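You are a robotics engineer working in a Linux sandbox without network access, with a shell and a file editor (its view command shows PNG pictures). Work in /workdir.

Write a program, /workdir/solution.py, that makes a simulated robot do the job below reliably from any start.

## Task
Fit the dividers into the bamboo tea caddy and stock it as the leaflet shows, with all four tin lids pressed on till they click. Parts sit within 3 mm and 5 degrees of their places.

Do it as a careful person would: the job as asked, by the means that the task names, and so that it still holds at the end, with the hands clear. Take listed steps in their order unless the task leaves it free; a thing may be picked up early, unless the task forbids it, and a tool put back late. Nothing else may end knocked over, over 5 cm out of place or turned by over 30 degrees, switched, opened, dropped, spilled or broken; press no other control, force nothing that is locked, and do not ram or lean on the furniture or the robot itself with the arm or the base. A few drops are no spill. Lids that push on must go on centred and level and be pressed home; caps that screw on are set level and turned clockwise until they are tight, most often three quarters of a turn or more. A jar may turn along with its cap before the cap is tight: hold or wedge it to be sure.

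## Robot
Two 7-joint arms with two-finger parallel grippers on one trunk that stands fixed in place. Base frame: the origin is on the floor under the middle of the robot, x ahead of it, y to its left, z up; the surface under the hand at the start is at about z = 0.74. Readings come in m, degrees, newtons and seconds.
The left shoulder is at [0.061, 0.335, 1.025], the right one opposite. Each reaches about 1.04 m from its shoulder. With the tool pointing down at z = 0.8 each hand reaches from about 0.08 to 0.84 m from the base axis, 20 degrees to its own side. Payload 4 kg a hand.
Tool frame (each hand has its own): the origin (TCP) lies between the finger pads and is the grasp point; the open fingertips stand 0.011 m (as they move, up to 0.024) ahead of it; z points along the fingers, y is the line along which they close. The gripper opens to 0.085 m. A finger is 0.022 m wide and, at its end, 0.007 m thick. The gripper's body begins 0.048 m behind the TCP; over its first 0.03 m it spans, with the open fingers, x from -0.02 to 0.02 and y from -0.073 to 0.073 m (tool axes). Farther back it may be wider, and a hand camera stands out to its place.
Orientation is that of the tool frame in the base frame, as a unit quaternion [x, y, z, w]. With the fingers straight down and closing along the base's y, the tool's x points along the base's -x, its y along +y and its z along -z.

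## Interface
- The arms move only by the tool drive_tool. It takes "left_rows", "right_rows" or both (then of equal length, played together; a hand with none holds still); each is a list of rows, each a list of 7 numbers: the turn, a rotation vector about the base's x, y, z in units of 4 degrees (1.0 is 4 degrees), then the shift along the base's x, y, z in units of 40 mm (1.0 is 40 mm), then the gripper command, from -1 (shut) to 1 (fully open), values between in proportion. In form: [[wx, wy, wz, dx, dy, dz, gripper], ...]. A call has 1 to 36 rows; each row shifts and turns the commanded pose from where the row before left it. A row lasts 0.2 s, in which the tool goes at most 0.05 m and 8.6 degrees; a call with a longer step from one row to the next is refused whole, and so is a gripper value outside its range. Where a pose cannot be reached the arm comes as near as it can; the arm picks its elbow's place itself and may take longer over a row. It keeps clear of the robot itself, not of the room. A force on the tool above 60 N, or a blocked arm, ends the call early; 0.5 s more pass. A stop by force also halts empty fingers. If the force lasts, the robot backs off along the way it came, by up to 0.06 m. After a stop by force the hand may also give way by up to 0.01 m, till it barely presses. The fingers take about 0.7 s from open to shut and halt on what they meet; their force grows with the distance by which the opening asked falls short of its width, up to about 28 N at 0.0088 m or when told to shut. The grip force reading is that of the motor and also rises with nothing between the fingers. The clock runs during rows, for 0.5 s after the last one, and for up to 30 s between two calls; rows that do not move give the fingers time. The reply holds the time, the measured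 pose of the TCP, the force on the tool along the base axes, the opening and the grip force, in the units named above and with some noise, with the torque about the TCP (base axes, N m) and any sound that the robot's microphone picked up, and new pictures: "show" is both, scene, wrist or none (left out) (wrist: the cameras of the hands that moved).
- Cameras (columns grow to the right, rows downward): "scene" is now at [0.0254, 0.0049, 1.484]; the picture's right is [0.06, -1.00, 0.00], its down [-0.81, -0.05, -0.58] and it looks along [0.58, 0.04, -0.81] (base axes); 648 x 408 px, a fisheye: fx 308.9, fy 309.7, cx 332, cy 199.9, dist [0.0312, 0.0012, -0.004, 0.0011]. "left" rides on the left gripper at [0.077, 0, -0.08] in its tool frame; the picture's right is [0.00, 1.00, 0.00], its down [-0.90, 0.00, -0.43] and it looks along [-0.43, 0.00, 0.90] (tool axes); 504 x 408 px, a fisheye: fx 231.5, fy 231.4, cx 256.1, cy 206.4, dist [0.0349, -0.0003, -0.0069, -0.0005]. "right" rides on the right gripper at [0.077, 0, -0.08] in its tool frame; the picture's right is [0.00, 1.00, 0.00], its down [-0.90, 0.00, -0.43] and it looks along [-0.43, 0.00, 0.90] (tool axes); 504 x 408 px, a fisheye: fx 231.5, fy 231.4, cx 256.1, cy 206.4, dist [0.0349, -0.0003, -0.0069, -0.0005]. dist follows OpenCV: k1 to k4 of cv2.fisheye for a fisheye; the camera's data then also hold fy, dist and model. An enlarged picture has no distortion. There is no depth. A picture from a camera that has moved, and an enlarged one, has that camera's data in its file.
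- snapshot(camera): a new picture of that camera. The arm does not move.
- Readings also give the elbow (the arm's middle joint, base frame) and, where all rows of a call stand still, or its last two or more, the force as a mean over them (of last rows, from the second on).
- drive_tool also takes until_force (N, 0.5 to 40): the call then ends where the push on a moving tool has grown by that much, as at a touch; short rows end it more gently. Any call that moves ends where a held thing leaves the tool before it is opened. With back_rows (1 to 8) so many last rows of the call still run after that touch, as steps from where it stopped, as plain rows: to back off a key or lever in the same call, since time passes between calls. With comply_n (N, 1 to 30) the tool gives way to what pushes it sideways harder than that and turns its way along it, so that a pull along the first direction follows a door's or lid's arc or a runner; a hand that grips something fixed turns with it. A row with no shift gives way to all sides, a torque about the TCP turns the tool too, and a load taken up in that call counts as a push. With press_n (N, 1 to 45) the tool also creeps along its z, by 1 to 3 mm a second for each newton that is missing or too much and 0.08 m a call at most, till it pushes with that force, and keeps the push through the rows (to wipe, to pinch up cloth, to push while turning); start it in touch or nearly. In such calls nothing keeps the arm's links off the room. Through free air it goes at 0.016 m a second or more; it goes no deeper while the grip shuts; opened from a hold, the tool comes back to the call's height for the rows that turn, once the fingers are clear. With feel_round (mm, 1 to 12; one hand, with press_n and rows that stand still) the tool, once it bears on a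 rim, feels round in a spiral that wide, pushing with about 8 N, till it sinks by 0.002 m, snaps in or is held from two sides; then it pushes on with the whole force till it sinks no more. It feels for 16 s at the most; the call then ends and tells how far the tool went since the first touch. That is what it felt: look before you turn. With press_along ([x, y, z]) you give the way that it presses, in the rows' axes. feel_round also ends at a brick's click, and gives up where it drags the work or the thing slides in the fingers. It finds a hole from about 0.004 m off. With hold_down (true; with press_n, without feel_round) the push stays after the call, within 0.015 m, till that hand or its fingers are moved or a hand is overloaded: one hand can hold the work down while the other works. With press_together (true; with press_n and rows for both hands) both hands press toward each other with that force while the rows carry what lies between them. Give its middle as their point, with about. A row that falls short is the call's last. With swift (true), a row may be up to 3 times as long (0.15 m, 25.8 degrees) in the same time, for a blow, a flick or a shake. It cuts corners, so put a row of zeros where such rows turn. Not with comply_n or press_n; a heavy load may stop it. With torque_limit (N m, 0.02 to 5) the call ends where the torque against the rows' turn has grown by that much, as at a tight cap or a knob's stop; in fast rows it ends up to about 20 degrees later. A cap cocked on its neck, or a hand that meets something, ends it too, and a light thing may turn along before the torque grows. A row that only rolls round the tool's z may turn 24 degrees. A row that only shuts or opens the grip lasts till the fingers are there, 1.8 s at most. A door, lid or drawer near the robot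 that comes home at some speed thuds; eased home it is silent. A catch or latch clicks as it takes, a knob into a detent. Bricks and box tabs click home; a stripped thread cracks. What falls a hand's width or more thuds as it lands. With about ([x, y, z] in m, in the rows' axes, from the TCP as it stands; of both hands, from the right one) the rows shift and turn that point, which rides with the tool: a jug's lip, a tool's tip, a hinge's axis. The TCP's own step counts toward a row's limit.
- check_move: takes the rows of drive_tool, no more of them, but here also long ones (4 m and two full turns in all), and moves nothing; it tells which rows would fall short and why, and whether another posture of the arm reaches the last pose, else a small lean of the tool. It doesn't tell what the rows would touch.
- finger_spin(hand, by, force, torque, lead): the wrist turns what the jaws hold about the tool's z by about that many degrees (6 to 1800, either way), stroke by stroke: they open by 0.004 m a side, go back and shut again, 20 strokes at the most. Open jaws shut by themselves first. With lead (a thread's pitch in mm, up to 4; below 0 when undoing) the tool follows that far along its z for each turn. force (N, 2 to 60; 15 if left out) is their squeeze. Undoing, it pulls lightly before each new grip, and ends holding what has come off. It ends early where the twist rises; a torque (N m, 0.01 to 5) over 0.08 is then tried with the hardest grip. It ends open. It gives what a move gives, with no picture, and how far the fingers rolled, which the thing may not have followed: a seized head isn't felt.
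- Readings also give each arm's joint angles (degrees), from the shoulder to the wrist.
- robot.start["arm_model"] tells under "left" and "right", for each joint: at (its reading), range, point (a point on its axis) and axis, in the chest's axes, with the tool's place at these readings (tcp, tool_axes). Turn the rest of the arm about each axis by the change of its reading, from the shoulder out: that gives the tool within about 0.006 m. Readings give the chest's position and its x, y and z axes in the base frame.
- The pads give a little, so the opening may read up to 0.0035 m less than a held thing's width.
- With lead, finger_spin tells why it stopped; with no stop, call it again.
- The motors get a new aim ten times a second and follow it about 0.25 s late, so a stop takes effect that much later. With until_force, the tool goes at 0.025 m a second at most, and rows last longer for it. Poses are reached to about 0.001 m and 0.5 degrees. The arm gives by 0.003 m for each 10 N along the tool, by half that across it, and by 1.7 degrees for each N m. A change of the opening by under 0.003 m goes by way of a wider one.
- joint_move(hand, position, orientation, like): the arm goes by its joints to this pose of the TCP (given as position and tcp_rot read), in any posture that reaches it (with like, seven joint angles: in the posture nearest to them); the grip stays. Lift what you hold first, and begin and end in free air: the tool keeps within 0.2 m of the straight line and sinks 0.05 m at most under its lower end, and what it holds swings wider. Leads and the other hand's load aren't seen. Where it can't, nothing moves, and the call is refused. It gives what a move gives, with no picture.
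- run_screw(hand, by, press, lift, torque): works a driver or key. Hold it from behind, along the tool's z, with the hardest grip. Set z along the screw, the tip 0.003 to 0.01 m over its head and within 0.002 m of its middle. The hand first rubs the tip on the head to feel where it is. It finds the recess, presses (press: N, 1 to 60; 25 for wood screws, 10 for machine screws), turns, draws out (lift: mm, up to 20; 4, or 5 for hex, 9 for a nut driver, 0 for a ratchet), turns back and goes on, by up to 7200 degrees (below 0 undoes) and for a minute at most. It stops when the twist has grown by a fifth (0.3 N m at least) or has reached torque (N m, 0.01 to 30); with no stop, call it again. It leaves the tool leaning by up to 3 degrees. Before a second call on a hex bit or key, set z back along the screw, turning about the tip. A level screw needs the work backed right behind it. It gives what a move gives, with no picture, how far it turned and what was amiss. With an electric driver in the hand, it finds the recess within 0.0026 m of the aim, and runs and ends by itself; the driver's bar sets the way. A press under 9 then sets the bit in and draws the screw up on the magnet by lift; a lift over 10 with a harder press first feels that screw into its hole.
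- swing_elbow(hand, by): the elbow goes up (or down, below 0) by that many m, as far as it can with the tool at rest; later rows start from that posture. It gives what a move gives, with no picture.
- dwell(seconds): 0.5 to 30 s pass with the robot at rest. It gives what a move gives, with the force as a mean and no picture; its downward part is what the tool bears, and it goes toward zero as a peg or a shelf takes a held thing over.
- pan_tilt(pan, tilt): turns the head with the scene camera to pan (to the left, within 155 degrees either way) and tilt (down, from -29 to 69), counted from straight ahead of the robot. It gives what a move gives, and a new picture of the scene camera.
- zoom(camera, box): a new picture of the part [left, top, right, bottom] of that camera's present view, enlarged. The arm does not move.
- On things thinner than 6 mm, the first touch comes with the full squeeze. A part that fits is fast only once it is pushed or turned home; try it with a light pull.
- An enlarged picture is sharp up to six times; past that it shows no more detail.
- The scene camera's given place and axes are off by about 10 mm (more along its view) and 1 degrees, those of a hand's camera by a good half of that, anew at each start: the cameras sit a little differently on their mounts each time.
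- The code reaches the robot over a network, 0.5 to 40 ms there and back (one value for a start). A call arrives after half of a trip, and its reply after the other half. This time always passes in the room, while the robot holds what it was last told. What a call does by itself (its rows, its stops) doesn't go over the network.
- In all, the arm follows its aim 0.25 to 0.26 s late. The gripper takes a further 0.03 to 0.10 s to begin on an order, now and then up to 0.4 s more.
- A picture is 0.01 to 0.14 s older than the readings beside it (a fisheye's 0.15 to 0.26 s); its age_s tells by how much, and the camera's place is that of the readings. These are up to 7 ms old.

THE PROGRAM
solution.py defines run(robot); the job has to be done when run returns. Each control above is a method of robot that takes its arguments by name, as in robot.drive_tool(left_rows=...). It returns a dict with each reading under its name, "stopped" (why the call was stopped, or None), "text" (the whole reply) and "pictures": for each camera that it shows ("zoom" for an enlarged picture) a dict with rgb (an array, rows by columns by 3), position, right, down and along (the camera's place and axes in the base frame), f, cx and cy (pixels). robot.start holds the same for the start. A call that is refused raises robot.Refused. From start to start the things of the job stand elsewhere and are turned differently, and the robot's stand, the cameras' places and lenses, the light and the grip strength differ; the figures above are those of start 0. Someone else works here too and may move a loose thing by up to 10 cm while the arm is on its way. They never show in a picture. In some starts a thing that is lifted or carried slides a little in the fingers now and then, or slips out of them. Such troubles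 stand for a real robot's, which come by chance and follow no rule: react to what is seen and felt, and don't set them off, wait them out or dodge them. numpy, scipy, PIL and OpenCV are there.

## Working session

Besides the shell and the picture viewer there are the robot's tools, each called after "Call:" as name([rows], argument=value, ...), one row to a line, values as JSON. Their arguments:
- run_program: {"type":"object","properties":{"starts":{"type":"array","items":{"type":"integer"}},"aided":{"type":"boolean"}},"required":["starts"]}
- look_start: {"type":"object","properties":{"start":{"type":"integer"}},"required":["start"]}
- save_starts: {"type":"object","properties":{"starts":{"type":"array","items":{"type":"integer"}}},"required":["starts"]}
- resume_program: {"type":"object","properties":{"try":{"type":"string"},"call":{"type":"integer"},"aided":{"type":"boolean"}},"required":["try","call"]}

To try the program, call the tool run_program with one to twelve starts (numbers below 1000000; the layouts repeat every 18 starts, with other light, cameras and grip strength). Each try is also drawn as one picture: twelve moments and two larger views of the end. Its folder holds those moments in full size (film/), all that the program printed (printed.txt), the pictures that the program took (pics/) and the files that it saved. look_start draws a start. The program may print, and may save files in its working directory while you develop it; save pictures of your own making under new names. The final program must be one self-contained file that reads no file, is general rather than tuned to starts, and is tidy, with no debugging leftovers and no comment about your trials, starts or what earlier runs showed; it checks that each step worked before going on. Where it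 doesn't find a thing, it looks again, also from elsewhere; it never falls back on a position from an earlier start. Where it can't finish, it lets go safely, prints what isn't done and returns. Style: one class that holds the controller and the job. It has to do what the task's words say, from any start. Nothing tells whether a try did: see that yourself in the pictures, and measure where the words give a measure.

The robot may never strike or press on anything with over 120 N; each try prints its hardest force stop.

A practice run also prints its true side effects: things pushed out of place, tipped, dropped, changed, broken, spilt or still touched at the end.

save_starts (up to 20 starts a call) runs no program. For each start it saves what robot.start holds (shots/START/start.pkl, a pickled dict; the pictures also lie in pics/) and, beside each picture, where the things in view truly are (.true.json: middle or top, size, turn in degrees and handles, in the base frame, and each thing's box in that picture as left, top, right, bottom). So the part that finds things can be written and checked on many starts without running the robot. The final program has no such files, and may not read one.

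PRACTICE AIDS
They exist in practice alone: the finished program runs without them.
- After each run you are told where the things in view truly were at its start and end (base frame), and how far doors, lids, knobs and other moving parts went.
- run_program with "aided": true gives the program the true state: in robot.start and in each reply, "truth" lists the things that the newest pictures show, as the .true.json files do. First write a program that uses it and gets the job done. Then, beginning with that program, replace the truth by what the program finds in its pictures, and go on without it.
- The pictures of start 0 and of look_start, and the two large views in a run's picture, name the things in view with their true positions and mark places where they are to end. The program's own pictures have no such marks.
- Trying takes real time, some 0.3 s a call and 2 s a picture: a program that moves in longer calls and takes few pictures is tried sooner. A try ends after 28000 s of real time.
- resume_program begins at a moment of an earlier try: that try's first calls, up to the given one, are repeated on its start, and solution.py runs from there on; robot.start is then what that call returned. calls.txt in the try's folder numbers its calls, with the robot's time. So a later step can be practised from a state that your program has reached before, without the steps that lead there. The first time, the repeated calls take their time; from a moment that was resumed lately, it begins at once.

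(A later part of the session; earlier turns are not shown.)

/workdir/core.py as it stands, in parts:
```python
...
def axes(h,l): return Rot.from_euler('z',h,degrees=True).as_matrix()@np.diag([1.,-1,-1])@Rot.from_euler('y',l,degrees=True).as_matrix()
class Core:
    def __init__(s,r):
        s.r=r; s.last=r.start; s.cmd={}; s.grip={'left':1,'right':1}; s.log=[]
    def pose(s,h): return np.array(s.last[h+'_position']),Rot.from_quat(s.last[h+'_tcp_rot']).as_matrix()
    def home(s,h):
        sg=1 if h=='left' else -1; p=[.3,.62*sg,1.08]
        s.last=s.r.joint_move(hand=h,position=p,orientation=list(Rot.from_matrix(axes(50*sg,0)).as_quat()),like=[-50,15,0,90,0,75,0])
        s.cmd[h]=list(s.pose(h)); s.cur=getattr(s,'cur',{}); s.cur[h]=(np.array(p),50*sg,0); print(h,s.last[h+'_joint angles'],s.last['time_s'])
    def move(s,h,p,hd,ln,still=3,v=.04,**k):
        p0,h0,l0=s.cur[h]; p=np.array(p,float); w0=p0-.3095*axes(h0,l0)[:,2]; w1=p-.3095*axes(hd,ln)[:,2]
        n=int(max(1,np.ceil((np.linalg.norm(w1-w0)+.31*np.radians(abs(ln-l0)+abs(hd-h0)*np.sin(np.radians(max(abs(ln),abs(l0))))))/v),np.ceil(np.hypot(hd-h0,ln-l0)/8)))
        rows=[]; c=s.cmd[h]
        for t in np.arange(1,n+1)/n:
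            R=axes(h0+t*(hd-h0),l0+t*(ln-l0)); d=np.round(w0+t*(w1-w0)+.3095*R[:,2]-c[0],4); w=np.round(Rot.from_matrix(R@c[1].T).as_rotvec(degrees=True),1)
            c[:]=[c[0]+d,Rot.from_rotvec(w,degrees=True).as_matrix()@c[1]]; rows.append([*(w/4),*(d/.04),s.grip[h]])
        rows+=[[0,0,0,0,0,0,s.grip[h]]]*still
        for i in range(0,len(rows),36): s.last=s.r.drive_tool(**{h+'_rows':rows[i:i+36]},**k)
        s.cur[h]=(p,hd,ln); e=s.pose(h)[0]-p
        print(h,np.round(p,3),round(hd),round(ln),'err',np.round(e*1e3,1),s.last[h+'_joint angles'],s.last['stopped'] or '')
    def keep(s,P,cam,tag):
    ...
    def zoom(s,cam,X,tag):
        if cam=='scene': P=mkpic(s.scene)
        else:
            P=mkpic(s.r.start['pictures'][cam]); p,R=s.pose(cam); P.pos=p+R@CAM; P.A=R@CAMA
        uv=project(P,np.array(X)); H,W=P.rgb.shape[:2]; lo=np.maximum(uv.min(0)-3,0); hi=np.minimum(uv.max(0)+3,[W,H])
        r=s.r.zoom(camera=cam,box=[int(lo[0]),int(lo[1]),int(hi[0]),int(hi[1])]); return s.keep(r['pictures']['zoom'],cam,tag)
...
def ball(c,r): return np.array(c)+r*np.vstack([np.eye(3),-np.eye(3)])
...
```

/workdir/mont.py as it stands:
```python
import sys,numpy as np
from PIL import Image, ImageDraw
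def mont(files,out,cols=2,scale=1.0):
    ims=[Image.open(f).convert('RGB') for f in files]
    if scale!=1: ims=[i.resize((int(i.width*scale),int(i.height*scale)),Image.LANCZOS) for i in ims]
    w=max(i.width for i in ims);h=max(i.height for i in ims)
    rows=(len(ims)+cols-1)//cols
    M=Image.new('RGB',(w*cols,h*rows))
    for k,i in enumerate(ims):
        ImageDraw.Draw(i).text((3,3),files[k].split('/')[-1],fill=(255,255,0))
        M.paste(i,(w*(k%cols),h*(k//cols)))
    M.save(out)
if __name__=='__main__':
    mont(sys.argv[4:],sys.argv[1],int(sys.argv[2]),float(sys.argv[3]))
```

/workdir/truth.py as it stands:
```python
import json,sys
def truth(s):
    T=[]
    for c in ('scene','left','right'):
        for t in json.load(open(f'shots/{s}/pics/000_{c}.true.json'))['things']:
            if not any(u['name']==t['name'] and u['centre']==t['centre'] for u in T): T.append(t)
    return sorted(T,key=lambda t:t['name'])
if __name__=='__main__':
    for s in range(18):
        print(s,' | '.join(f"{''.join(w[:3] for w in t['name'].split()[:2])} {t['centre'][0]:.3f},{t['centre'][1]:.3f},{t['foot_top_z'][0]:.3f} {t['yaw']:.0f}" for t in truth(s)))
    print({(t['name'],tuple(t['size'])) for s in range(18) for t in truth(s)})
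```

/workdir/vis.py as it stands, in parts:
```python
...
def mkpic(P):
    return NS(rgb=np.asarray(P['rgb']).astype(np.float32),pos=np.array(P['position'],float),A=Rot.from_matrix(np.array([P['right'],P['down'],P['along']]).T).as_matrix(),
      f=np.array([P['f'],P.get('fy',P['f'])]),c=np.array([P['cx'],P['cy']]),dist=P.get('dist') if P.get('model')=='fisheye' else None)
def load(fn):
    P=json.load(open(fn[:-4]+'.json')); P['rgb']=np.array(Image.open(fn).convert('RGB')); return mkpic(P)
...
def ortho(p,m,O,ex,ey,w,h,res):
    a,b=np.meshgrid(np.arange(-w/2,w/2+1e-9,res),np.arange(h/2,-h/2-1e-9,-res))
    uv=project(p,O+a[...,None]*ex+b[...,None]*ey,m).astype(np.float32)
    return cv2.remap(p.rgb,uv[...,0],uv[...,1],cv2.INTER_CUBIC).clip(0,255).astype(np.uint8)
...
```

Call:
run_program(starts=[6])

```text
start 6: the program ran to its end; ended at 76 s after 49 calls; force stops 0; side effects: none; picture: runs/009_start6/film.png
truly, at the start (base frame, m): bamboo tea caddy middle [0.501, 0.108, 0.762], turned 123.0 degrees; long divider middle [0.525, 0.538, 0.766], turned 0.0 degrees; short divider middle [0.525, 0.5, 0.766], turned -90.0 degrees; short divider middle [0.525, 0.462, 0.766], turned -90.0 degrees; short divider middle [0.525, 0.424, 0.766], turned -90.0 degrees; black coffee tin middle [0.572, -0.416, 0.771], turned -101.0 degrees; blue sugar tin middle [0.536, -0.176, 0.775], turned -82.0 degrees; orange cocoa tin middle [0.506, -0.285, 0.775], turned 164.0 degrees; pink whitener tin middle [0.408, -0.303, 0.775], turned -90.0 degrees; red tea packet middle [0.637, -0.177, 0.801], turned -107.0 degrees; green tea packet middle [0.719, -0.426, 0.797], turned -89.0 degrees; yellow tea packet middle [0.641, 0.435, 0.801], turned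 -180.0 degrees; purple tea packet middle [0.804, -0.321, 0.797], turned 149.0 degrees; stirrer pot middle [0.507, 0.35, 0.793], turned -124.0 degrees; tin lid middle [0.408, -0.22, 0.755], turned -90.0 degrees; tin lid middle [0.408, -0.137, 0.755], turned -90.0 degrees
truly, at the end (base frame, m): bamboo tea caddy middle [0.501, 0.108, 0.762], turned 123.0 degrees; long divider middle [0.525, 0.538, 0.766], turned 0.0 degrees; short divider middle [0.525, 0.5, 0.766], turned -90.0 degrees; short divider middle [0.525, 0.462, 0.766], turned -90.0 degrees; short divider middle [0.525, 0.424, 0.766], turned -90.0 degrees; black coffee tin middle [0.572, -0.416, 0.771], turned -101.0 degrees; blue sugar tin middle [0.536, -0.176, 0.775], turned -82.0 degrees; orange cocoa tin middle [0.506, -0.285, 0.775], turned 164.0 degrees; pink whitener tin middle [0.408, -0.303, 0.775], turned -90.0 degrees; red tea packet middle [0.637, -0.177, 0.801], turned -107.0 degrees; green tea packet middle [0.719, -0.426, 0.797], turned -89.0 degrees; yellow tea packet middle [0.641, 0.435, 0.801], turned -180.0 degrees; purple tea packet middle [0.804, -0.321, 0.797], turned 149.0 degrees; stirrer pot middle [0.507, 0.35, 0.793], turned -124.0 degrees; tin lid middle [0.408, -0.22, 0.755], turned -90.0 degrees; tin lid middle [0.408, -0.137, 0.755], turned -90.0 degrees
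4.7, 9.9, 56.1, -6.7] 
   [0.002, 0, 0] 32.7 [0.1 0.5 0.7] [-0.13  0.18  0.01]
left [0.65 0.5  1.02] 16 20 err [ 0.4 -0.3  1.8] [-24.9, 30.1, -14.7, 75.0, 9.8, 56.0, -6.7] 
   [-0.002, 0, 0] 33.5 [ 0.4 -0.3  1.8] [-0.11  0.05  0.03]
left [0.65 0.5  1.  ] 16 20 err [0.7 0.4 0.3] [-25.8, 31.3, -16.0, 77.5, 11.4, 52.7, -8.0] 
   [0, 0, -0.02] 35.2 [0.7 0.4 0.3] [-0.02  0.2   0.03]
left [0.65  0.502 1.   ] 16 20 err [ 0.2  0.1 -0.2] [-26.1, 31.3, -16.1, 77.6, 11.3, 52.7, -7.7] 
   [0, 0.002, 0] 35.9 [ 0.2  0.1 -0.2] [-0.13  0.18  0.01]
left [0.65 0.5  1.  ] 16 20 err [ 0.  -0.3 -1.2] [-25.8, 31.2, -16.0, 77.9, 11.4, 52.4, -8.0] 
   [0, -0.002, 0] 36.6 [-0.  -0.3 -1.2] [-0.02  0.2   0.03]
left [0.38 0.2  1.02] -22 0 err [-0.6  0.1 -1.5] [-7.0, 9.3, -33.2, 103.4, 5.2, 68.8, -5.4] 
   end 40.3 [-0.6  0.1 -1.5] [-0.18  0.01 -0.21]
   dwell 41.3 [-0.6  0.1 -1.6] [-0.18  0.01 -0.21]
   dwell 42.3 [-0.5  0.1 -1.5] [-0.18  0.01 -0.21]
   dwell 43.4 [-0.5  0.1 -1.5] [-0.18  0.01 -0.21]
left [0.382 0.2   1.02 ] -22 0 err [-1.1 -0.5 -1.6] [-6.9, 9.5, -33.2, 103.1, 5.3, 68.9, -5.6] 
   [0.002, 0, 0] 44.1 [-1.1 -0.5 -1.6] [-0.18  0.01 -0.21]
left [0.38 0.2  1.02] -22 0 err [-0.6 -0.9 -1.8] [-6.8, 9.4, -33.2, 103.4, 5.2, 68.8, -5.7] 
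   [-0.002, 0, 0] 44.8 [-0.6 -0.9 -1.8] [-0.18  0.01 -0.21]
left [0.38 0.2  1.  ] -22 0 err [ 0.4  0.2 -1. ] [-6.5, 10.7, -32.9, 105.8, 6.1, 65.4, -6.3] 
   [0, 0, -0.02] 46.5 [ 0.4  0.2 -1. ] [-0.18  0.01 -0.21]
left [0.38  0.202 1.   ] -22 0 err [ 0.8  0.  -0.5] [-6.7, 10.5, -32.8, 105.8, 6.0, 65.3, -6.0] 
   [0, 0.002, 0] 47.2 [ 0.8 -0.  -0.5] [-0.2 -0.1 -0.1]
left [0.38 0.2  1.  ] -22 0 err [ 0.6 -0.5 -0.8] [-6.4, 10.7, -32.9, 105.7, 6.1, 65.4, -6.4] 
   [0, -0.002, 0] 47.9 [ 0.6 -0.5 -0.8] [-0.18  0.01 -0.21]
left [0.455 0.09  1.07 ] 10 45 err [-0.3 -0.3 -0.3] [31.4, 9.4, -29.1, 110.7, 57.7, 58.1, -100.6] 
0.085
left [0.455 0.09  1.07 ] 10 45 err [-0.3 -0.2  0.7] [31.4, 9.3, -29.1, 110.6, 57.6, 58.2, -100.4] 
0.0571
left [0.455 0.09  1.07 ] 10 45 err [-0.3 -0.2  0.8] [31.4, 9.3, -29.1, 110.6, 57.6, 58.2, -100.4] 
0.0173
left [0.455 0.09  1.07 ] -80 0 err [-0.7 -1.2  0.3] [-0.9, 30.5, -56.4, 74.5, 25.0, 87.8, 27.3] 
0.0173
left [0.495 0.097 1.411] 10 0 err [ -20.    -2.1 -169.5] [31.1, 27.3, 5.6, 33.8, -3.6, 117.6, 6.8] 
0.0847
left [0.495 0.097 1.411] 10 0 err [ -20.    -2.1 -169.5] [31.1, 27.3, 5.6, 33.8, -3.6, 117.6, 6.8] 
0.0172
left [0.495 0.097 1.411] -80 0 err [ -20.9   -0.4 -168.8] [29.7, 27.0, 4.2, 34.2, -4.1, 117.4, 66.6] 
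0.0172
```

```bash
cd /workdir; R=runs/009_start6; grep -v "^left\|^right" $R/printed.txt | head -30; python3 mont.py tmp/a.png 3 0.9 $(ls $R/pics/*zoom.png | tail -6)
```

```text
   end 18.6 [2.9 0.1 0.3] [0.06 0.1  0.15]
   dwell 19.7 [2.7 0.1 0.4] [0.06 0.1  0.15]
   dwell 20.7 [2.7 0.1 0.4] [0.06 0.1  0.15]
   dwell 21.7 [2.7 0.1 0.4] [0.06 0.1  0.15]
   [0.002, 0, 0] 22.4 [2.4 0.8 0.5] [0.06 0.1  0.15]
   [-0.002, 0, 0] 23.1 [1.8 0.3 0.3] [0.06 0.1  0.26]
   [0, 0, -0.02] 24.8 [-1.2 -0.1  0.5] [0.06 0.1  0.26]
   [0, 0.002, 0] 25.6 [ 0.1 -0.3  0.7] [0.06 0.1  0.15]
   [0, -0.002, 0] 26.3 [-0.6  0.1  0.5] [0.06 0.1  0.15]
   end 29.0 [-0.1 -0.1  1. ] [-0.13  0.18  0.01]
   dwell 30.0 [-0.2 -0.1  1.1] [-0.13  0.18  0.01]
   dwell 31.0 [-0.2 -0.1  1. ] [-0.13  0.18  0.01]
   dwell 32.0 [-0.2 -0.1  1.1] [-0.13  0.18  0.01]
   [0.002, 0, 0] 32.7 [0.1 0.5 0.7] [-0.13  0.18  0.01]
   [-0.002, 0, 0] 33.5 [ 0.4 -0.3  1.8] [-0.11  0.05  0.03]
   [0, 0, -0.02] 35.2 [0.7 0.4 0.3] [-0.02  0.2   0.03]
   [0, 0.002, 0] 35.9 [ 0.2  0.1 -0.2] [-0.13  0.18  0.01]
   [0, -0.002, 0] 36.6 [-0.  -0.3 -1.2] [-0.02  0.2   0.03]
   end 40.3 [-0.6  0.1 -1.5] [-0.18  0.01 -0.21]
   dwell 41.3 [-0.6  0.1 -1.6] [-0.18  0.01 -0.21]
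   dwell 42.3 [-0.5  0.1 -1.5] [-0.18  0.01 -0.21]
   dwell 43.4 [-0.5  0.1 -1.5] [-0.18  0.01 -0.21]
   [0.002, 0, 0] 44.1 [-1.1 -0.5 -1.6] [-0.18  0.01 -0.21]
   [-0.002, 0, 0] 44.8 [-0.6 -0.9 -1.8] [-0.18  0.01 -0.21]
   [0, 0, -0.02] 46.5 [ 0.4  0.2 -1. ] [-0.18  0.01 -0.21]
   [0, 0.002, 0] 47.2 [ 0.8 -0.  -0.5] [-0.2 -0.1 -0.1]
   [0, -0.002, 0] 47.9 [ 0.6 -0.5 -0.8] [-0.18  0.01 -0.21]
0.085
0.0571
0.0173
```

View /workdir/tmp/a.png

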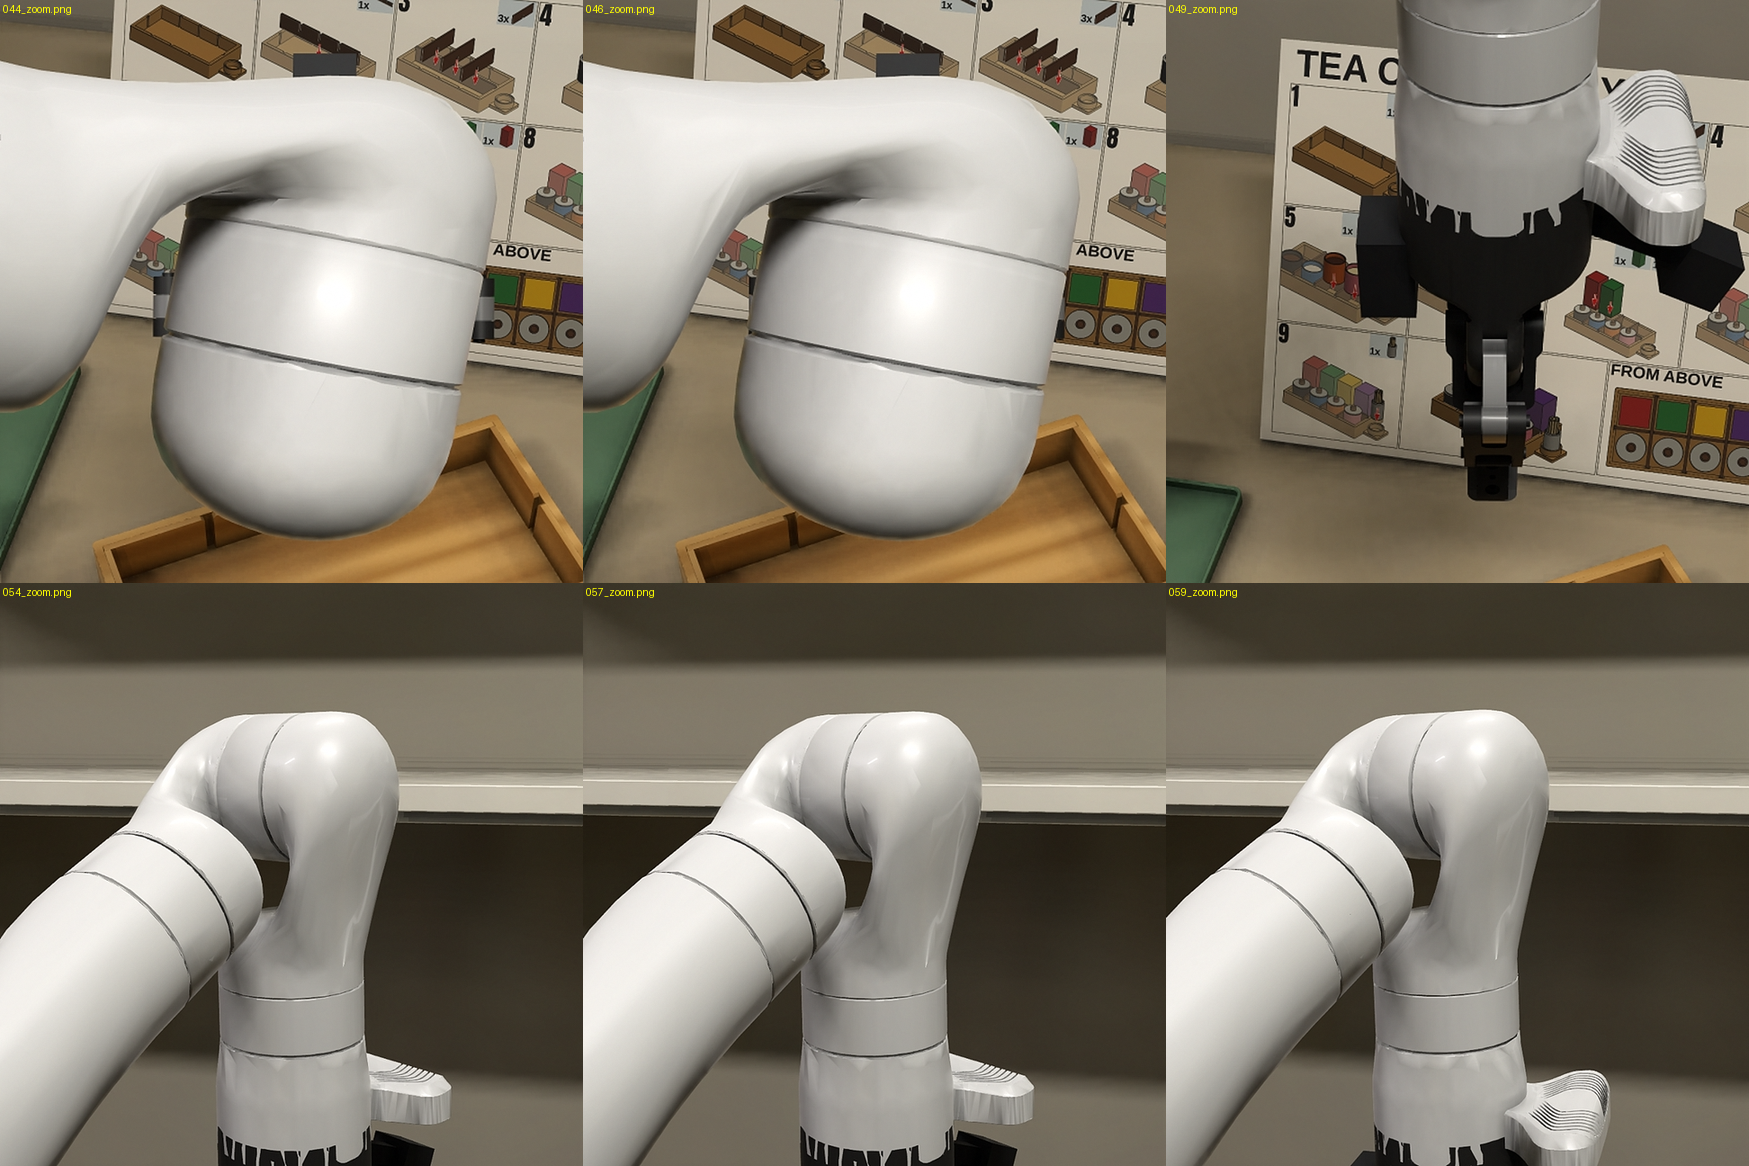

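```bash
cd /workdir; sed -i 's/^        print(h,np.round(p,3)/        if s.verbose: print(h,np.round(p,3)/; s/^class Core:/class Core:\n    verbose=False/' core.py; cat > solution.py <<'E'
import sys; sys.path.insert(0,'/workdir')
from core import *
np.set_printoptions(linewidth=200,suppress=True)
def run(robot):
    x=Core(robot); h='left'
    x.home('left'); x.home('right')
    for p,hd,ln in[([.42,.55,1.0],31,0),([.65,.3,1.0],90,0),([.45,.1,1.0],-90,0)]:
      for gain,step in((0,.004),(.7,.004)):
        p=np.array(p); x.move(h,p+[-.05,.05,0.02],hd,ln,still=0); x.move(h,p,hd,ln,still=0); off=np.zeros(3); E=[]
        for k in range(1,9):
            t=p-[0,0,step*k]; x.move(h,t+off,hd,ln,still=0); e=x.pose(h)[0]-t; E.append(e); off-=gain*e*[1,1,0]
        E=np.round(np.array(E)*1e3,1); print(gain,E[:,0],E[:,1],E[-1,2])
    if robot.start['right_position'][1]>-.1: return
    Q=np.array([.5,.0,1.05]); x.move('left',Q,90,0)
    x.move('right',[.5,-.27,1.09],90,60,still=0); x.move('right',[.5,-.22,1.0],90,105)
    for hd,g in[(90,1),(90,.34),(90,-.7),(0,-.7)]:
        x.grip[h]=g; x.move(h,Q,hd,0,still=5)
        x.zoom('right',ball(Q+[0,0,.07],.11),'grip'); x.log[-1]['other']=x.pose('left')
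    pickle.dump(x.log,open('log.pkl','wb'))
E
```

```text
(no output)
```

Call:
run_program(starts=[6,3])

```text
start 6: the program ran to its end; ended at 97 s after 73 calls; force stops 0; side effects: none; picture: runs/010_start6/film.png
truly, at the start (base frame, m): bamboo tea caddy middle [0.501, 0.108, 0.762], turned 123.0 degrees; long divider middle [0.525, 0.538, 0.766], turned 0.0 degrees; short divider middle [0.525, 0.5, 0.766], turned -90.0 degrees; short divider middle [0.525, 0.462, 0.766], turned -90.0 degrees; short divider middle [0.525, 0.424, 0.766], turned -90.0 degrees; black coffee tin middle [0.572, -0.416, 0.771], turned -101.0 degrees; blue sugar tin middle [0.536, -0.176, 0.775], turned -82.0 degrees; orange cocoa tin middle [0.506, -0.285, 0.775], turned 164.0 degrees; pink whitener tin middle [0.408, -0.303, 0.775], turned -90.0 degrees; red tea packet middle [0.637, -0.177, 0.801], turned -107.0 degrees; green tea packet middle [0.719, -0.426, 0.797], turned -89.0 degrees; yellow tea packet middle [0.641, 0.435, 0.801], turned -180.0 degrees; purple tea packet middle [0.804, -0.321, 0.797], turned 149.0 degrees; stirrer pot middle [0.507, 0.35, 0.793], turned -124.0 degrees; tin lid middle [0.408, -0.22, 0.755], turned -90.0 degrees; tin lid middle [0.408, -0.137, 0.755], turned -90.0 degrees
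truly, at the end (base frame, m): bamboo tea caddy middle [0.501, 0.108, 0.762], turned 123.0 degrees; long divider middle [0.525, 0.538, 0.766], turned 0.0 degrees; short divider middle [0.525, 0.5, 0.766], turned -90.0 degrees; short divider middle [0.525, 0.462, 0.766], turned -90.0 degrees; short divider middle [0.525, 0.424, 0.766], turned -90.0 degrees; black coffee tin middle [0.572, -0.416, 0.771], turned -101.0 degrees; blue sugar tin middle [0.536, -0.176, 0.775], turned -82.0 degrees; orange cocoa tin middle [0.506, -0.285, 0.775], turned 164.0 degrees; pink whitener tin middle [0.408, -0.303, 0.775], turned -90.0 degrees; red tea packet middle [0.637, -0.177, 0.801], turned -107.0 degrees; green tea packet middle [0.719, -0.426, 0.797], turned -89.0 degrees; yellow tea packet middle [0.641, 0.435, 0.801], turned -180.0 degrees; purple tea packet middle [0.804, -0.321, 0.797], turned 149.0 degrees; stirrer pot middle [0.507, 0.35, 0.793], turned -124.0 degrees; tin lid middle [0.408, -0.22, 0.755], turned -90.0 degrees; tin lid middle [0.408, -0.137, 0.755], turned -90.0 degrees
left [-53.6, 9.2, -3.8, 90.1, 0.9, 80.7, -0.4] 8.9
right [-53.2, 9.2, -2.9, 90.1, 0.3, 80.7, 0.1] 16.7
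0 [0.2 0.1 0.4 0.6 0.3 0.2 0.2 0.7] [ 0.8  1.1  0.2  0.3  0.3  1.4  0.2 -0.6] 0.9
0.7 [-0.4 -0.3 -0.9  0.5  0.8 -0.1 -0.1  0.1] [-1.2 -1.1  0.2  0.7  0.7 -0.6 -0.2  0.2] -0.8
0 [-0.3 -0.3 -1.  -0.4 -0.3  0.3  0.6  0.4] [-1.  -1.2  0.5 -0.7 -0.6 -0.3 -0.2 -0.2] 0.0
0.7 [ 0.  -0.3  0.4 -0.1  0.5 -0.6  0.1 -0.4] [-1.4 -0.5 -0.2  0.9 -0.2 -0.5  1.4  0.1] -0.5
0 [-0.5  0.   0.3 -0.1 -0.4 -1.  -0.7 -0.4] [ 3.4  2.3  1.1  1.2 -0.4 -0.2 -0.6 -1.6] -1.6
0.7 [-0.5 -0.1 -0.3 -0.4  0.4  0.9  0.5  0.2] [-1.3  0.2  1.1 -0.1 -1.4 -0.2  0.9  0.4] 0.0

start 3: the program ran to its end; ended at 74 s after 62 calls; force stops 0; side effects: none; picture: runs/010_start3/film.png
truly, at the start (base frame, m): bamboo tea caddy middle [0.627, 0.152, 0.762], turned -90.0 degrees; long divider middle [0.578, 0.581, 0.766], turned -3.0 degrees; short divider middle [0.576, 0.543, 0.766], turned -93.0 degrees; short divider middle [0.574, 0.505, 0.766], turned -93.0 degrees; short divider middle [0.573, 0.467, 0.766], turned -93.0 degrees; black coffee tin middle [0.624, -0.381, 0.771], turned 60.0 degrees; blue sugar tin middle [0.485, 0.154, 0.771], turned -45.0 degrees; orange cocoa tin middle [0.532, -0.226, 0.775], turned 92.0 degrees; pink whitener tin middle [0.532, -0.382, 0.771], turned -173.0 degrees; red tea packet middle [0.691, -0.189, 0.801], turned 94.0 degrees; green tea packet middle [0.579, -0.089, 0.801], turned 75.0 degrees; yellow tea packet middle [0.687, 0.395, 0.801], turned -93.0 degrees; purple tea packet middle [0.909, -0.124, 0.797], turned -172.0 degrees; stirrer pot middle [0.553, 0.429, 0.793], turned 164.0 degrees; tin lid middle [0.756, -0.364, 0.752], turned 42.0 degrees; tin lid middle [0.454, 0.037, 0.752], turned -168.0 degrees
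truly, at the end (base frame, m): bamboo tea caddy middle [0.627, 0.152, 0.762], turned -90.0 degrees; long divider middle [0.578, 0.581, 0.766], turned -3.0 degrees; short divider middle [0.576, 0.543, 0.766], turned -93.0 degrees; short divider middle [0.574, 0.505, 0.766], turned -93.0 degrees; short divider middle [0.573, 0.467, 0.766], turned -93.0 degrees; black coffee tin middle [0.624, -0.381, 0.771], turned 60.0 degrees; blue sugar tin middle [0.485, 0.154, 0.771], turned -45.0 degrees; orange cocoa tin middle [0.532, -0.226, 0.775], turned 92.0 degrees; pink whitener tin middle [0.532, -0.382, 0.771], turned -173.0 degrees; red tea packet middle [0.691, -0.189, 0.801], turned 94.0 degrees; green tea packet middle [0.579, -0.089, 0.801], turned 75.0 degrees; yellow tea packet middle [0.687, 0.395, 0.801], turned -93.0 degrees; purple tea packet middle [0.909, -0.124, 0.797], turned -172.0 degrees; stirrer pot middle [0.553, 0.429, 0.793], turned 164.0 degrees; tin lid middle [0.756, -0.364, 0.752], turned 42.0 degrees; tin lid middle [0.454, 0.037, 0.752], turned -168.0 degrees
left [-53.2, 9.1, -3.4, 90.2, 0.7, 80.6, -0.1] 8.6
right [-51.4, 9.0, -0.9, 90.2, 0.1, 80.7, 0.4] 16.1
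0 [-0.4 -0.4 -0.3 -0.3 -0.1  0.  -0.3 -0.5] [ 0.3  0.1  0.2  0.1  0.2  0.3 -0.7 -0.4] -0.5
0.7 [-0.3 -0.1 -0.3 -0.3  0.9 -0.1 -0.4  0. ] [-0.5  0.5 -0.7 -0.4  0.9 -0.5 -0.4  0. ] 0.1
0 [-0.8  0.1 -0.1 -0.1  0.  -0.2 -0.1 -0.2] [ 0.6  0.7  0.8  0.6  0.5 -0.6 -0.6 -0.6] -0.3
0.7 [-0.9  0.2 -0.9 -0.1  0.4  0.3  0.2  0.6] [ 0.   0.4  0.1  0.1 -0.9  0.6  0.5 -1.1] 0.5
0 [-0.6 -0.7 -0.6 -0.8 -0.3 -0.5 -0.5 -0.2] [-0.7 -0.7 -0.8  0.2 -0.2 -0.3 -0.1 -0.3] -0.3
0.7 [-0.5  0.1  0.4 -0.7  0.2  0.3 -0.1 -0.2] [ 0.3  0.1 -0.1 -0.1 -0.5  0.7  0.  -0.3] 0.2
```

```bash
cd /workdir
cat > g2.py <<'E'
from vis import *
import pickle
L=pickle.load(open('runs/010_start6/log.pkl','rb')); out=[]
q,m=pickle.load(open('tmp/cal_008_start6_right.pkl','rb')); m=m*[1,1,1,1,1,0,0,0,0]
for k,l in enumerate(L):
    p=mkpic(l['pic']); P,R=l['other']; ex=R[:,1] if k<3 else R[:,0]
    im=ortho(p,m,P-.07*R[:,2],ex,-R[:,2],.22,.22,.0005); im=(255*(im/255.)**.55).astype(np.uint8).copy()
    for v in range(-100,101,20):
        cv2.line(im,(220+2*v,0),(220+2*v,440),(255,255,0) if v==0 else (0,160,255),1); cv2.putText(im,str(v),(222+2*v,10),0,.35,(255,0,0))
    for z in range(-160,41,20):
        y=220+2*(z+70); cv2.line(im,(0,y),(440,y),(255,255,0) if z==0 else (0,160,255),1); cv2.putText(im,str(z),(0,y-2),0,.35,(255,0,0))
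    out.append(im)
Image.fromarray(np.vstack([np.hstack(out[:2]),np.hstack(out[2:])])).resize((1320,1320)).save('tmp/a.png')
E
python3 g2.py
```

```text
(no output)
```

View /workdir/tmp/a.png

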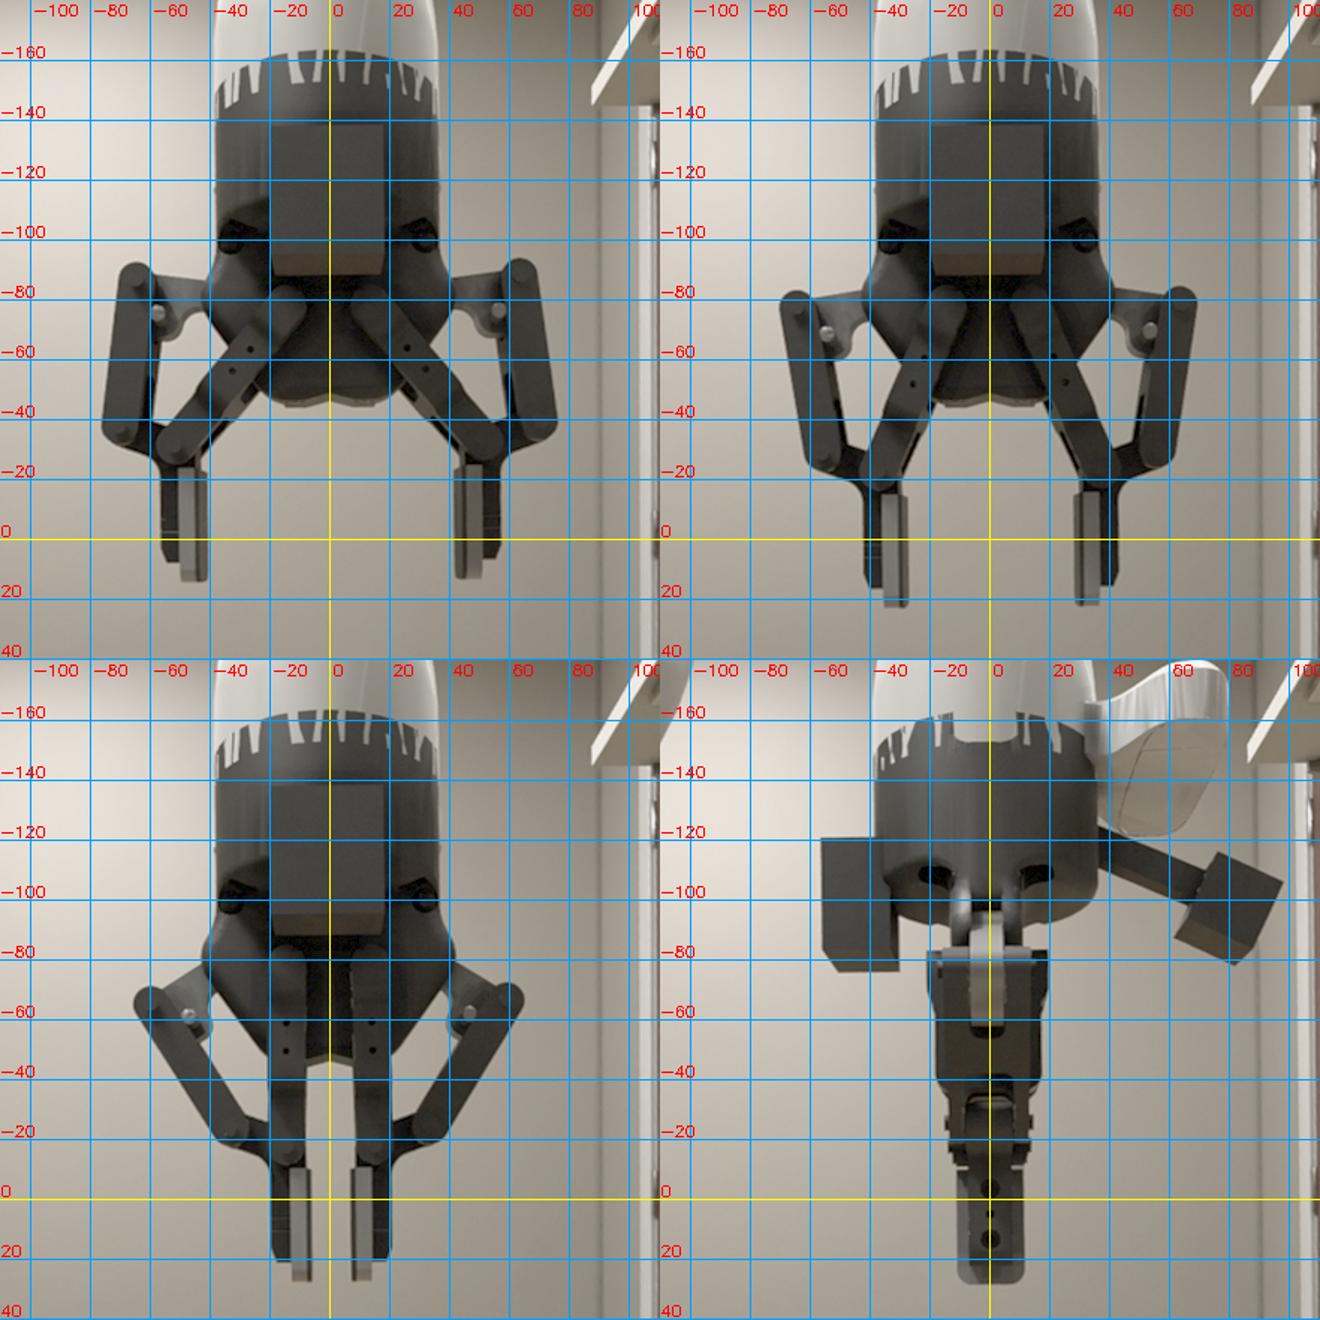

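```bash
cd /workdir
cat > col.py <<'E'
from vis import *
from truth import truth
import pickle
tiles=[]
names=['black coffee tin','blue sugar tin','orange cocoa tin','pink whitener tin','red tea packet','green tea packet','yellow tea packet','purple tea packet','tin lid','stirrer pot','short divider','bamboo tea caddy']
for s in range(18):
    d=pickle.load(open(f'shots/{s}/start.pkl','rb')); T={t['name']:t for t in truth(s)}
    for cam in('scene','hand'):
        col=[]
        for n in names:
            t=T[n]; c=cam if cam=='scene' else('left' if t['centre'][1]>.1 else 'right'); p=mkpic(d['pictures'][c])
            col.append(cv2.resize(ortho(p,np.zeros(9),np.array([*t['centre'][:2],t['foot_top_z'][1]-.01]),np.array([0,-1.,0]),np.array([1.,0,0]),.11,.11,.002),(50,50)))
        tiles.append(np.vstack(col))
Image.fromarray(np.vstack([np.hstack(tiles[0::2]),np.hstack(tiles[1::2])])).resize((1350,1800)).save('tmp/a.png')
E
python3 col.py
```

```text
(no output)
```

View /workdir/tmp/a.png

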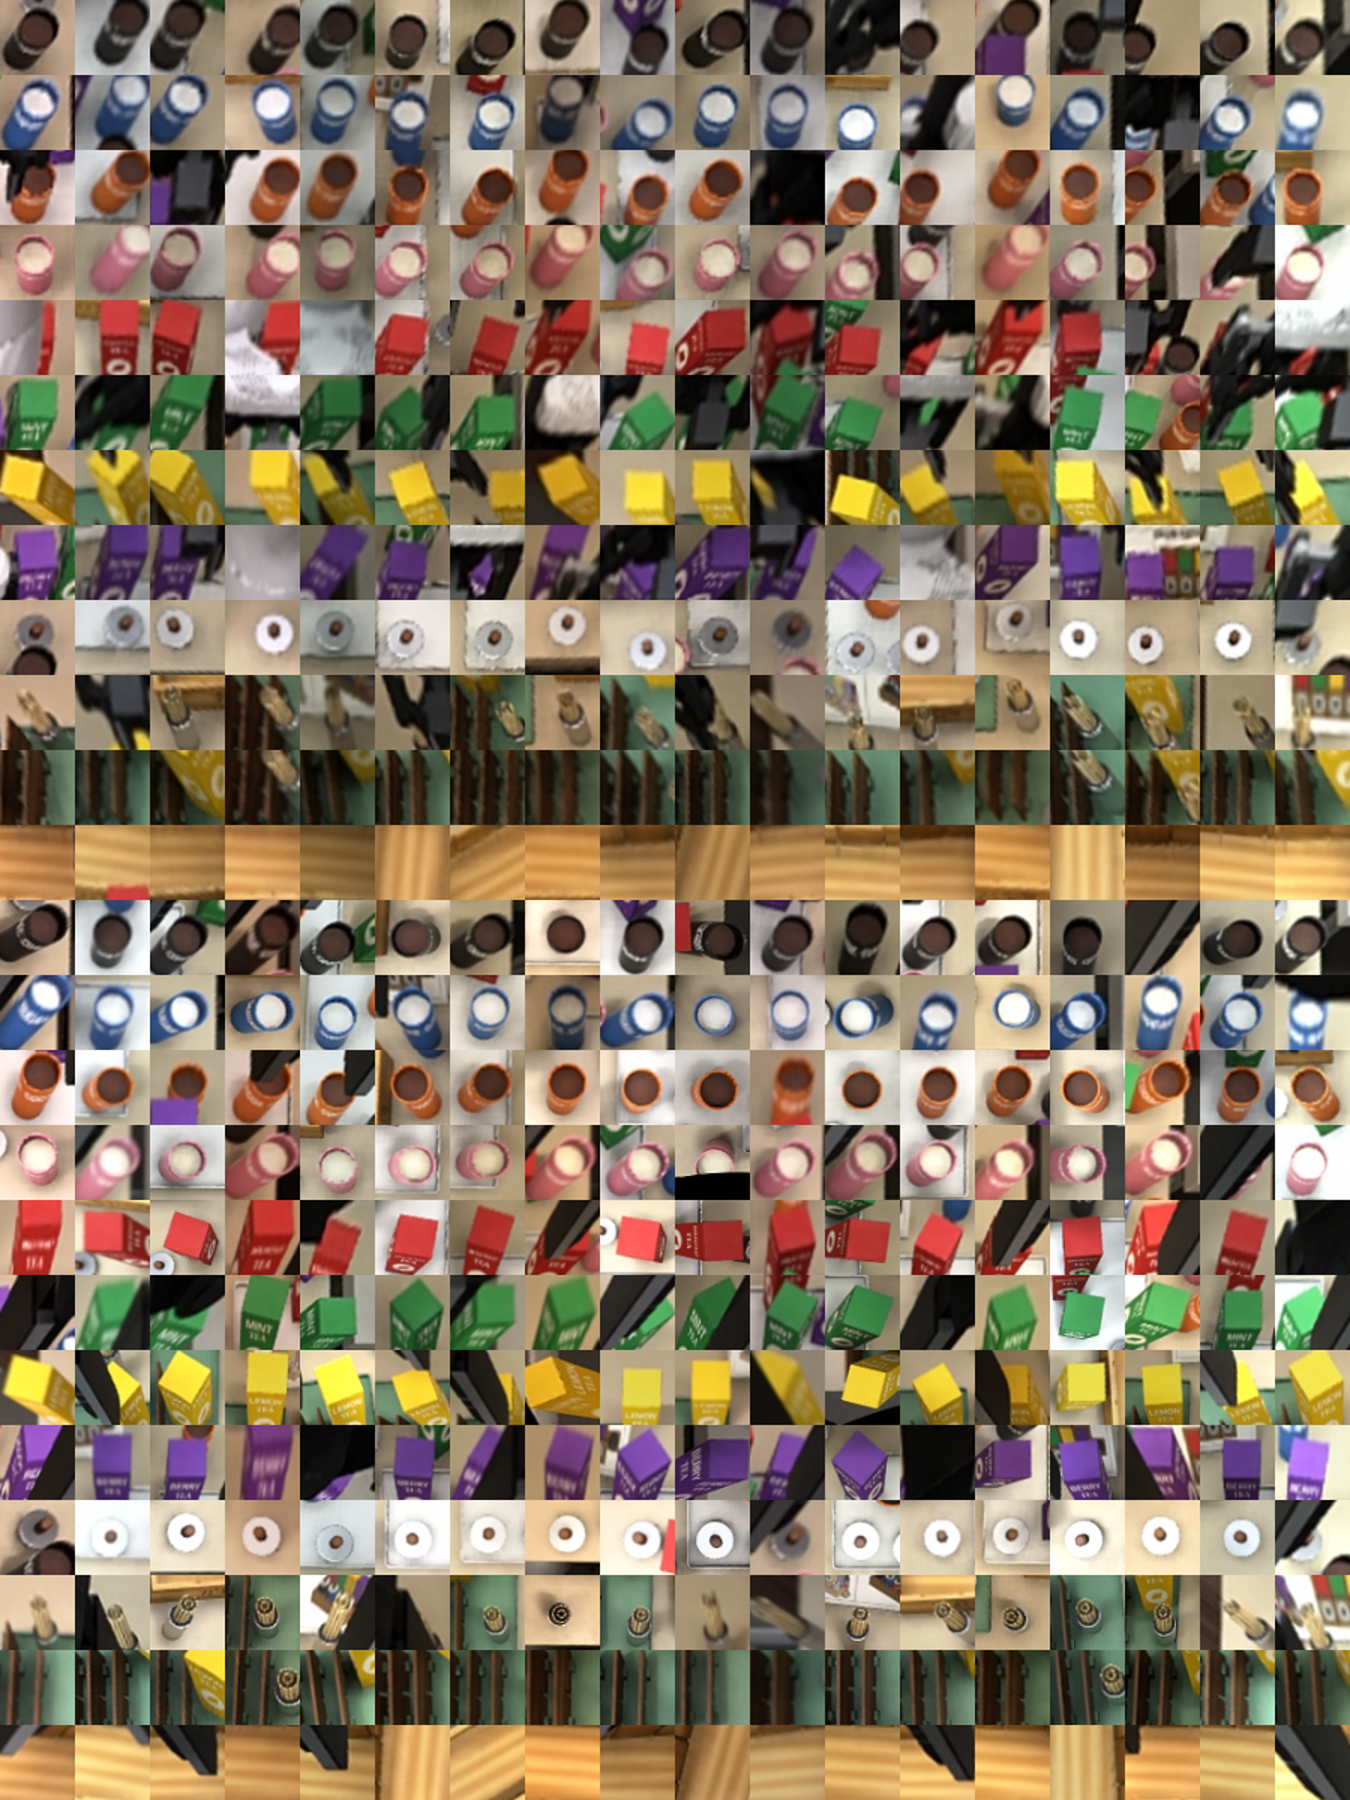

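```bash
cd /workdir; cat > g3.py <<'E'
from vis import *
import pickle
L=pickle.load(open('runs/008_start0/log.pkl','rb')); out=[]
for l in L:
    if l['tag'] in('survey','scene'):
        out.append(ortho(mkpic(l['pic']),np.zeros(9),np.array([.65,0.05,.76]),np.array([0,-1.,0]),np.array([1.,0,0]),1.5,.9,.0025))
Image.fromarray(np.vstack([np.hstack(out[i:i+3]) for i in(0,3,6)])).save('tmp/a.png')
E
python3 g3.py
```

```text
(no output)
```

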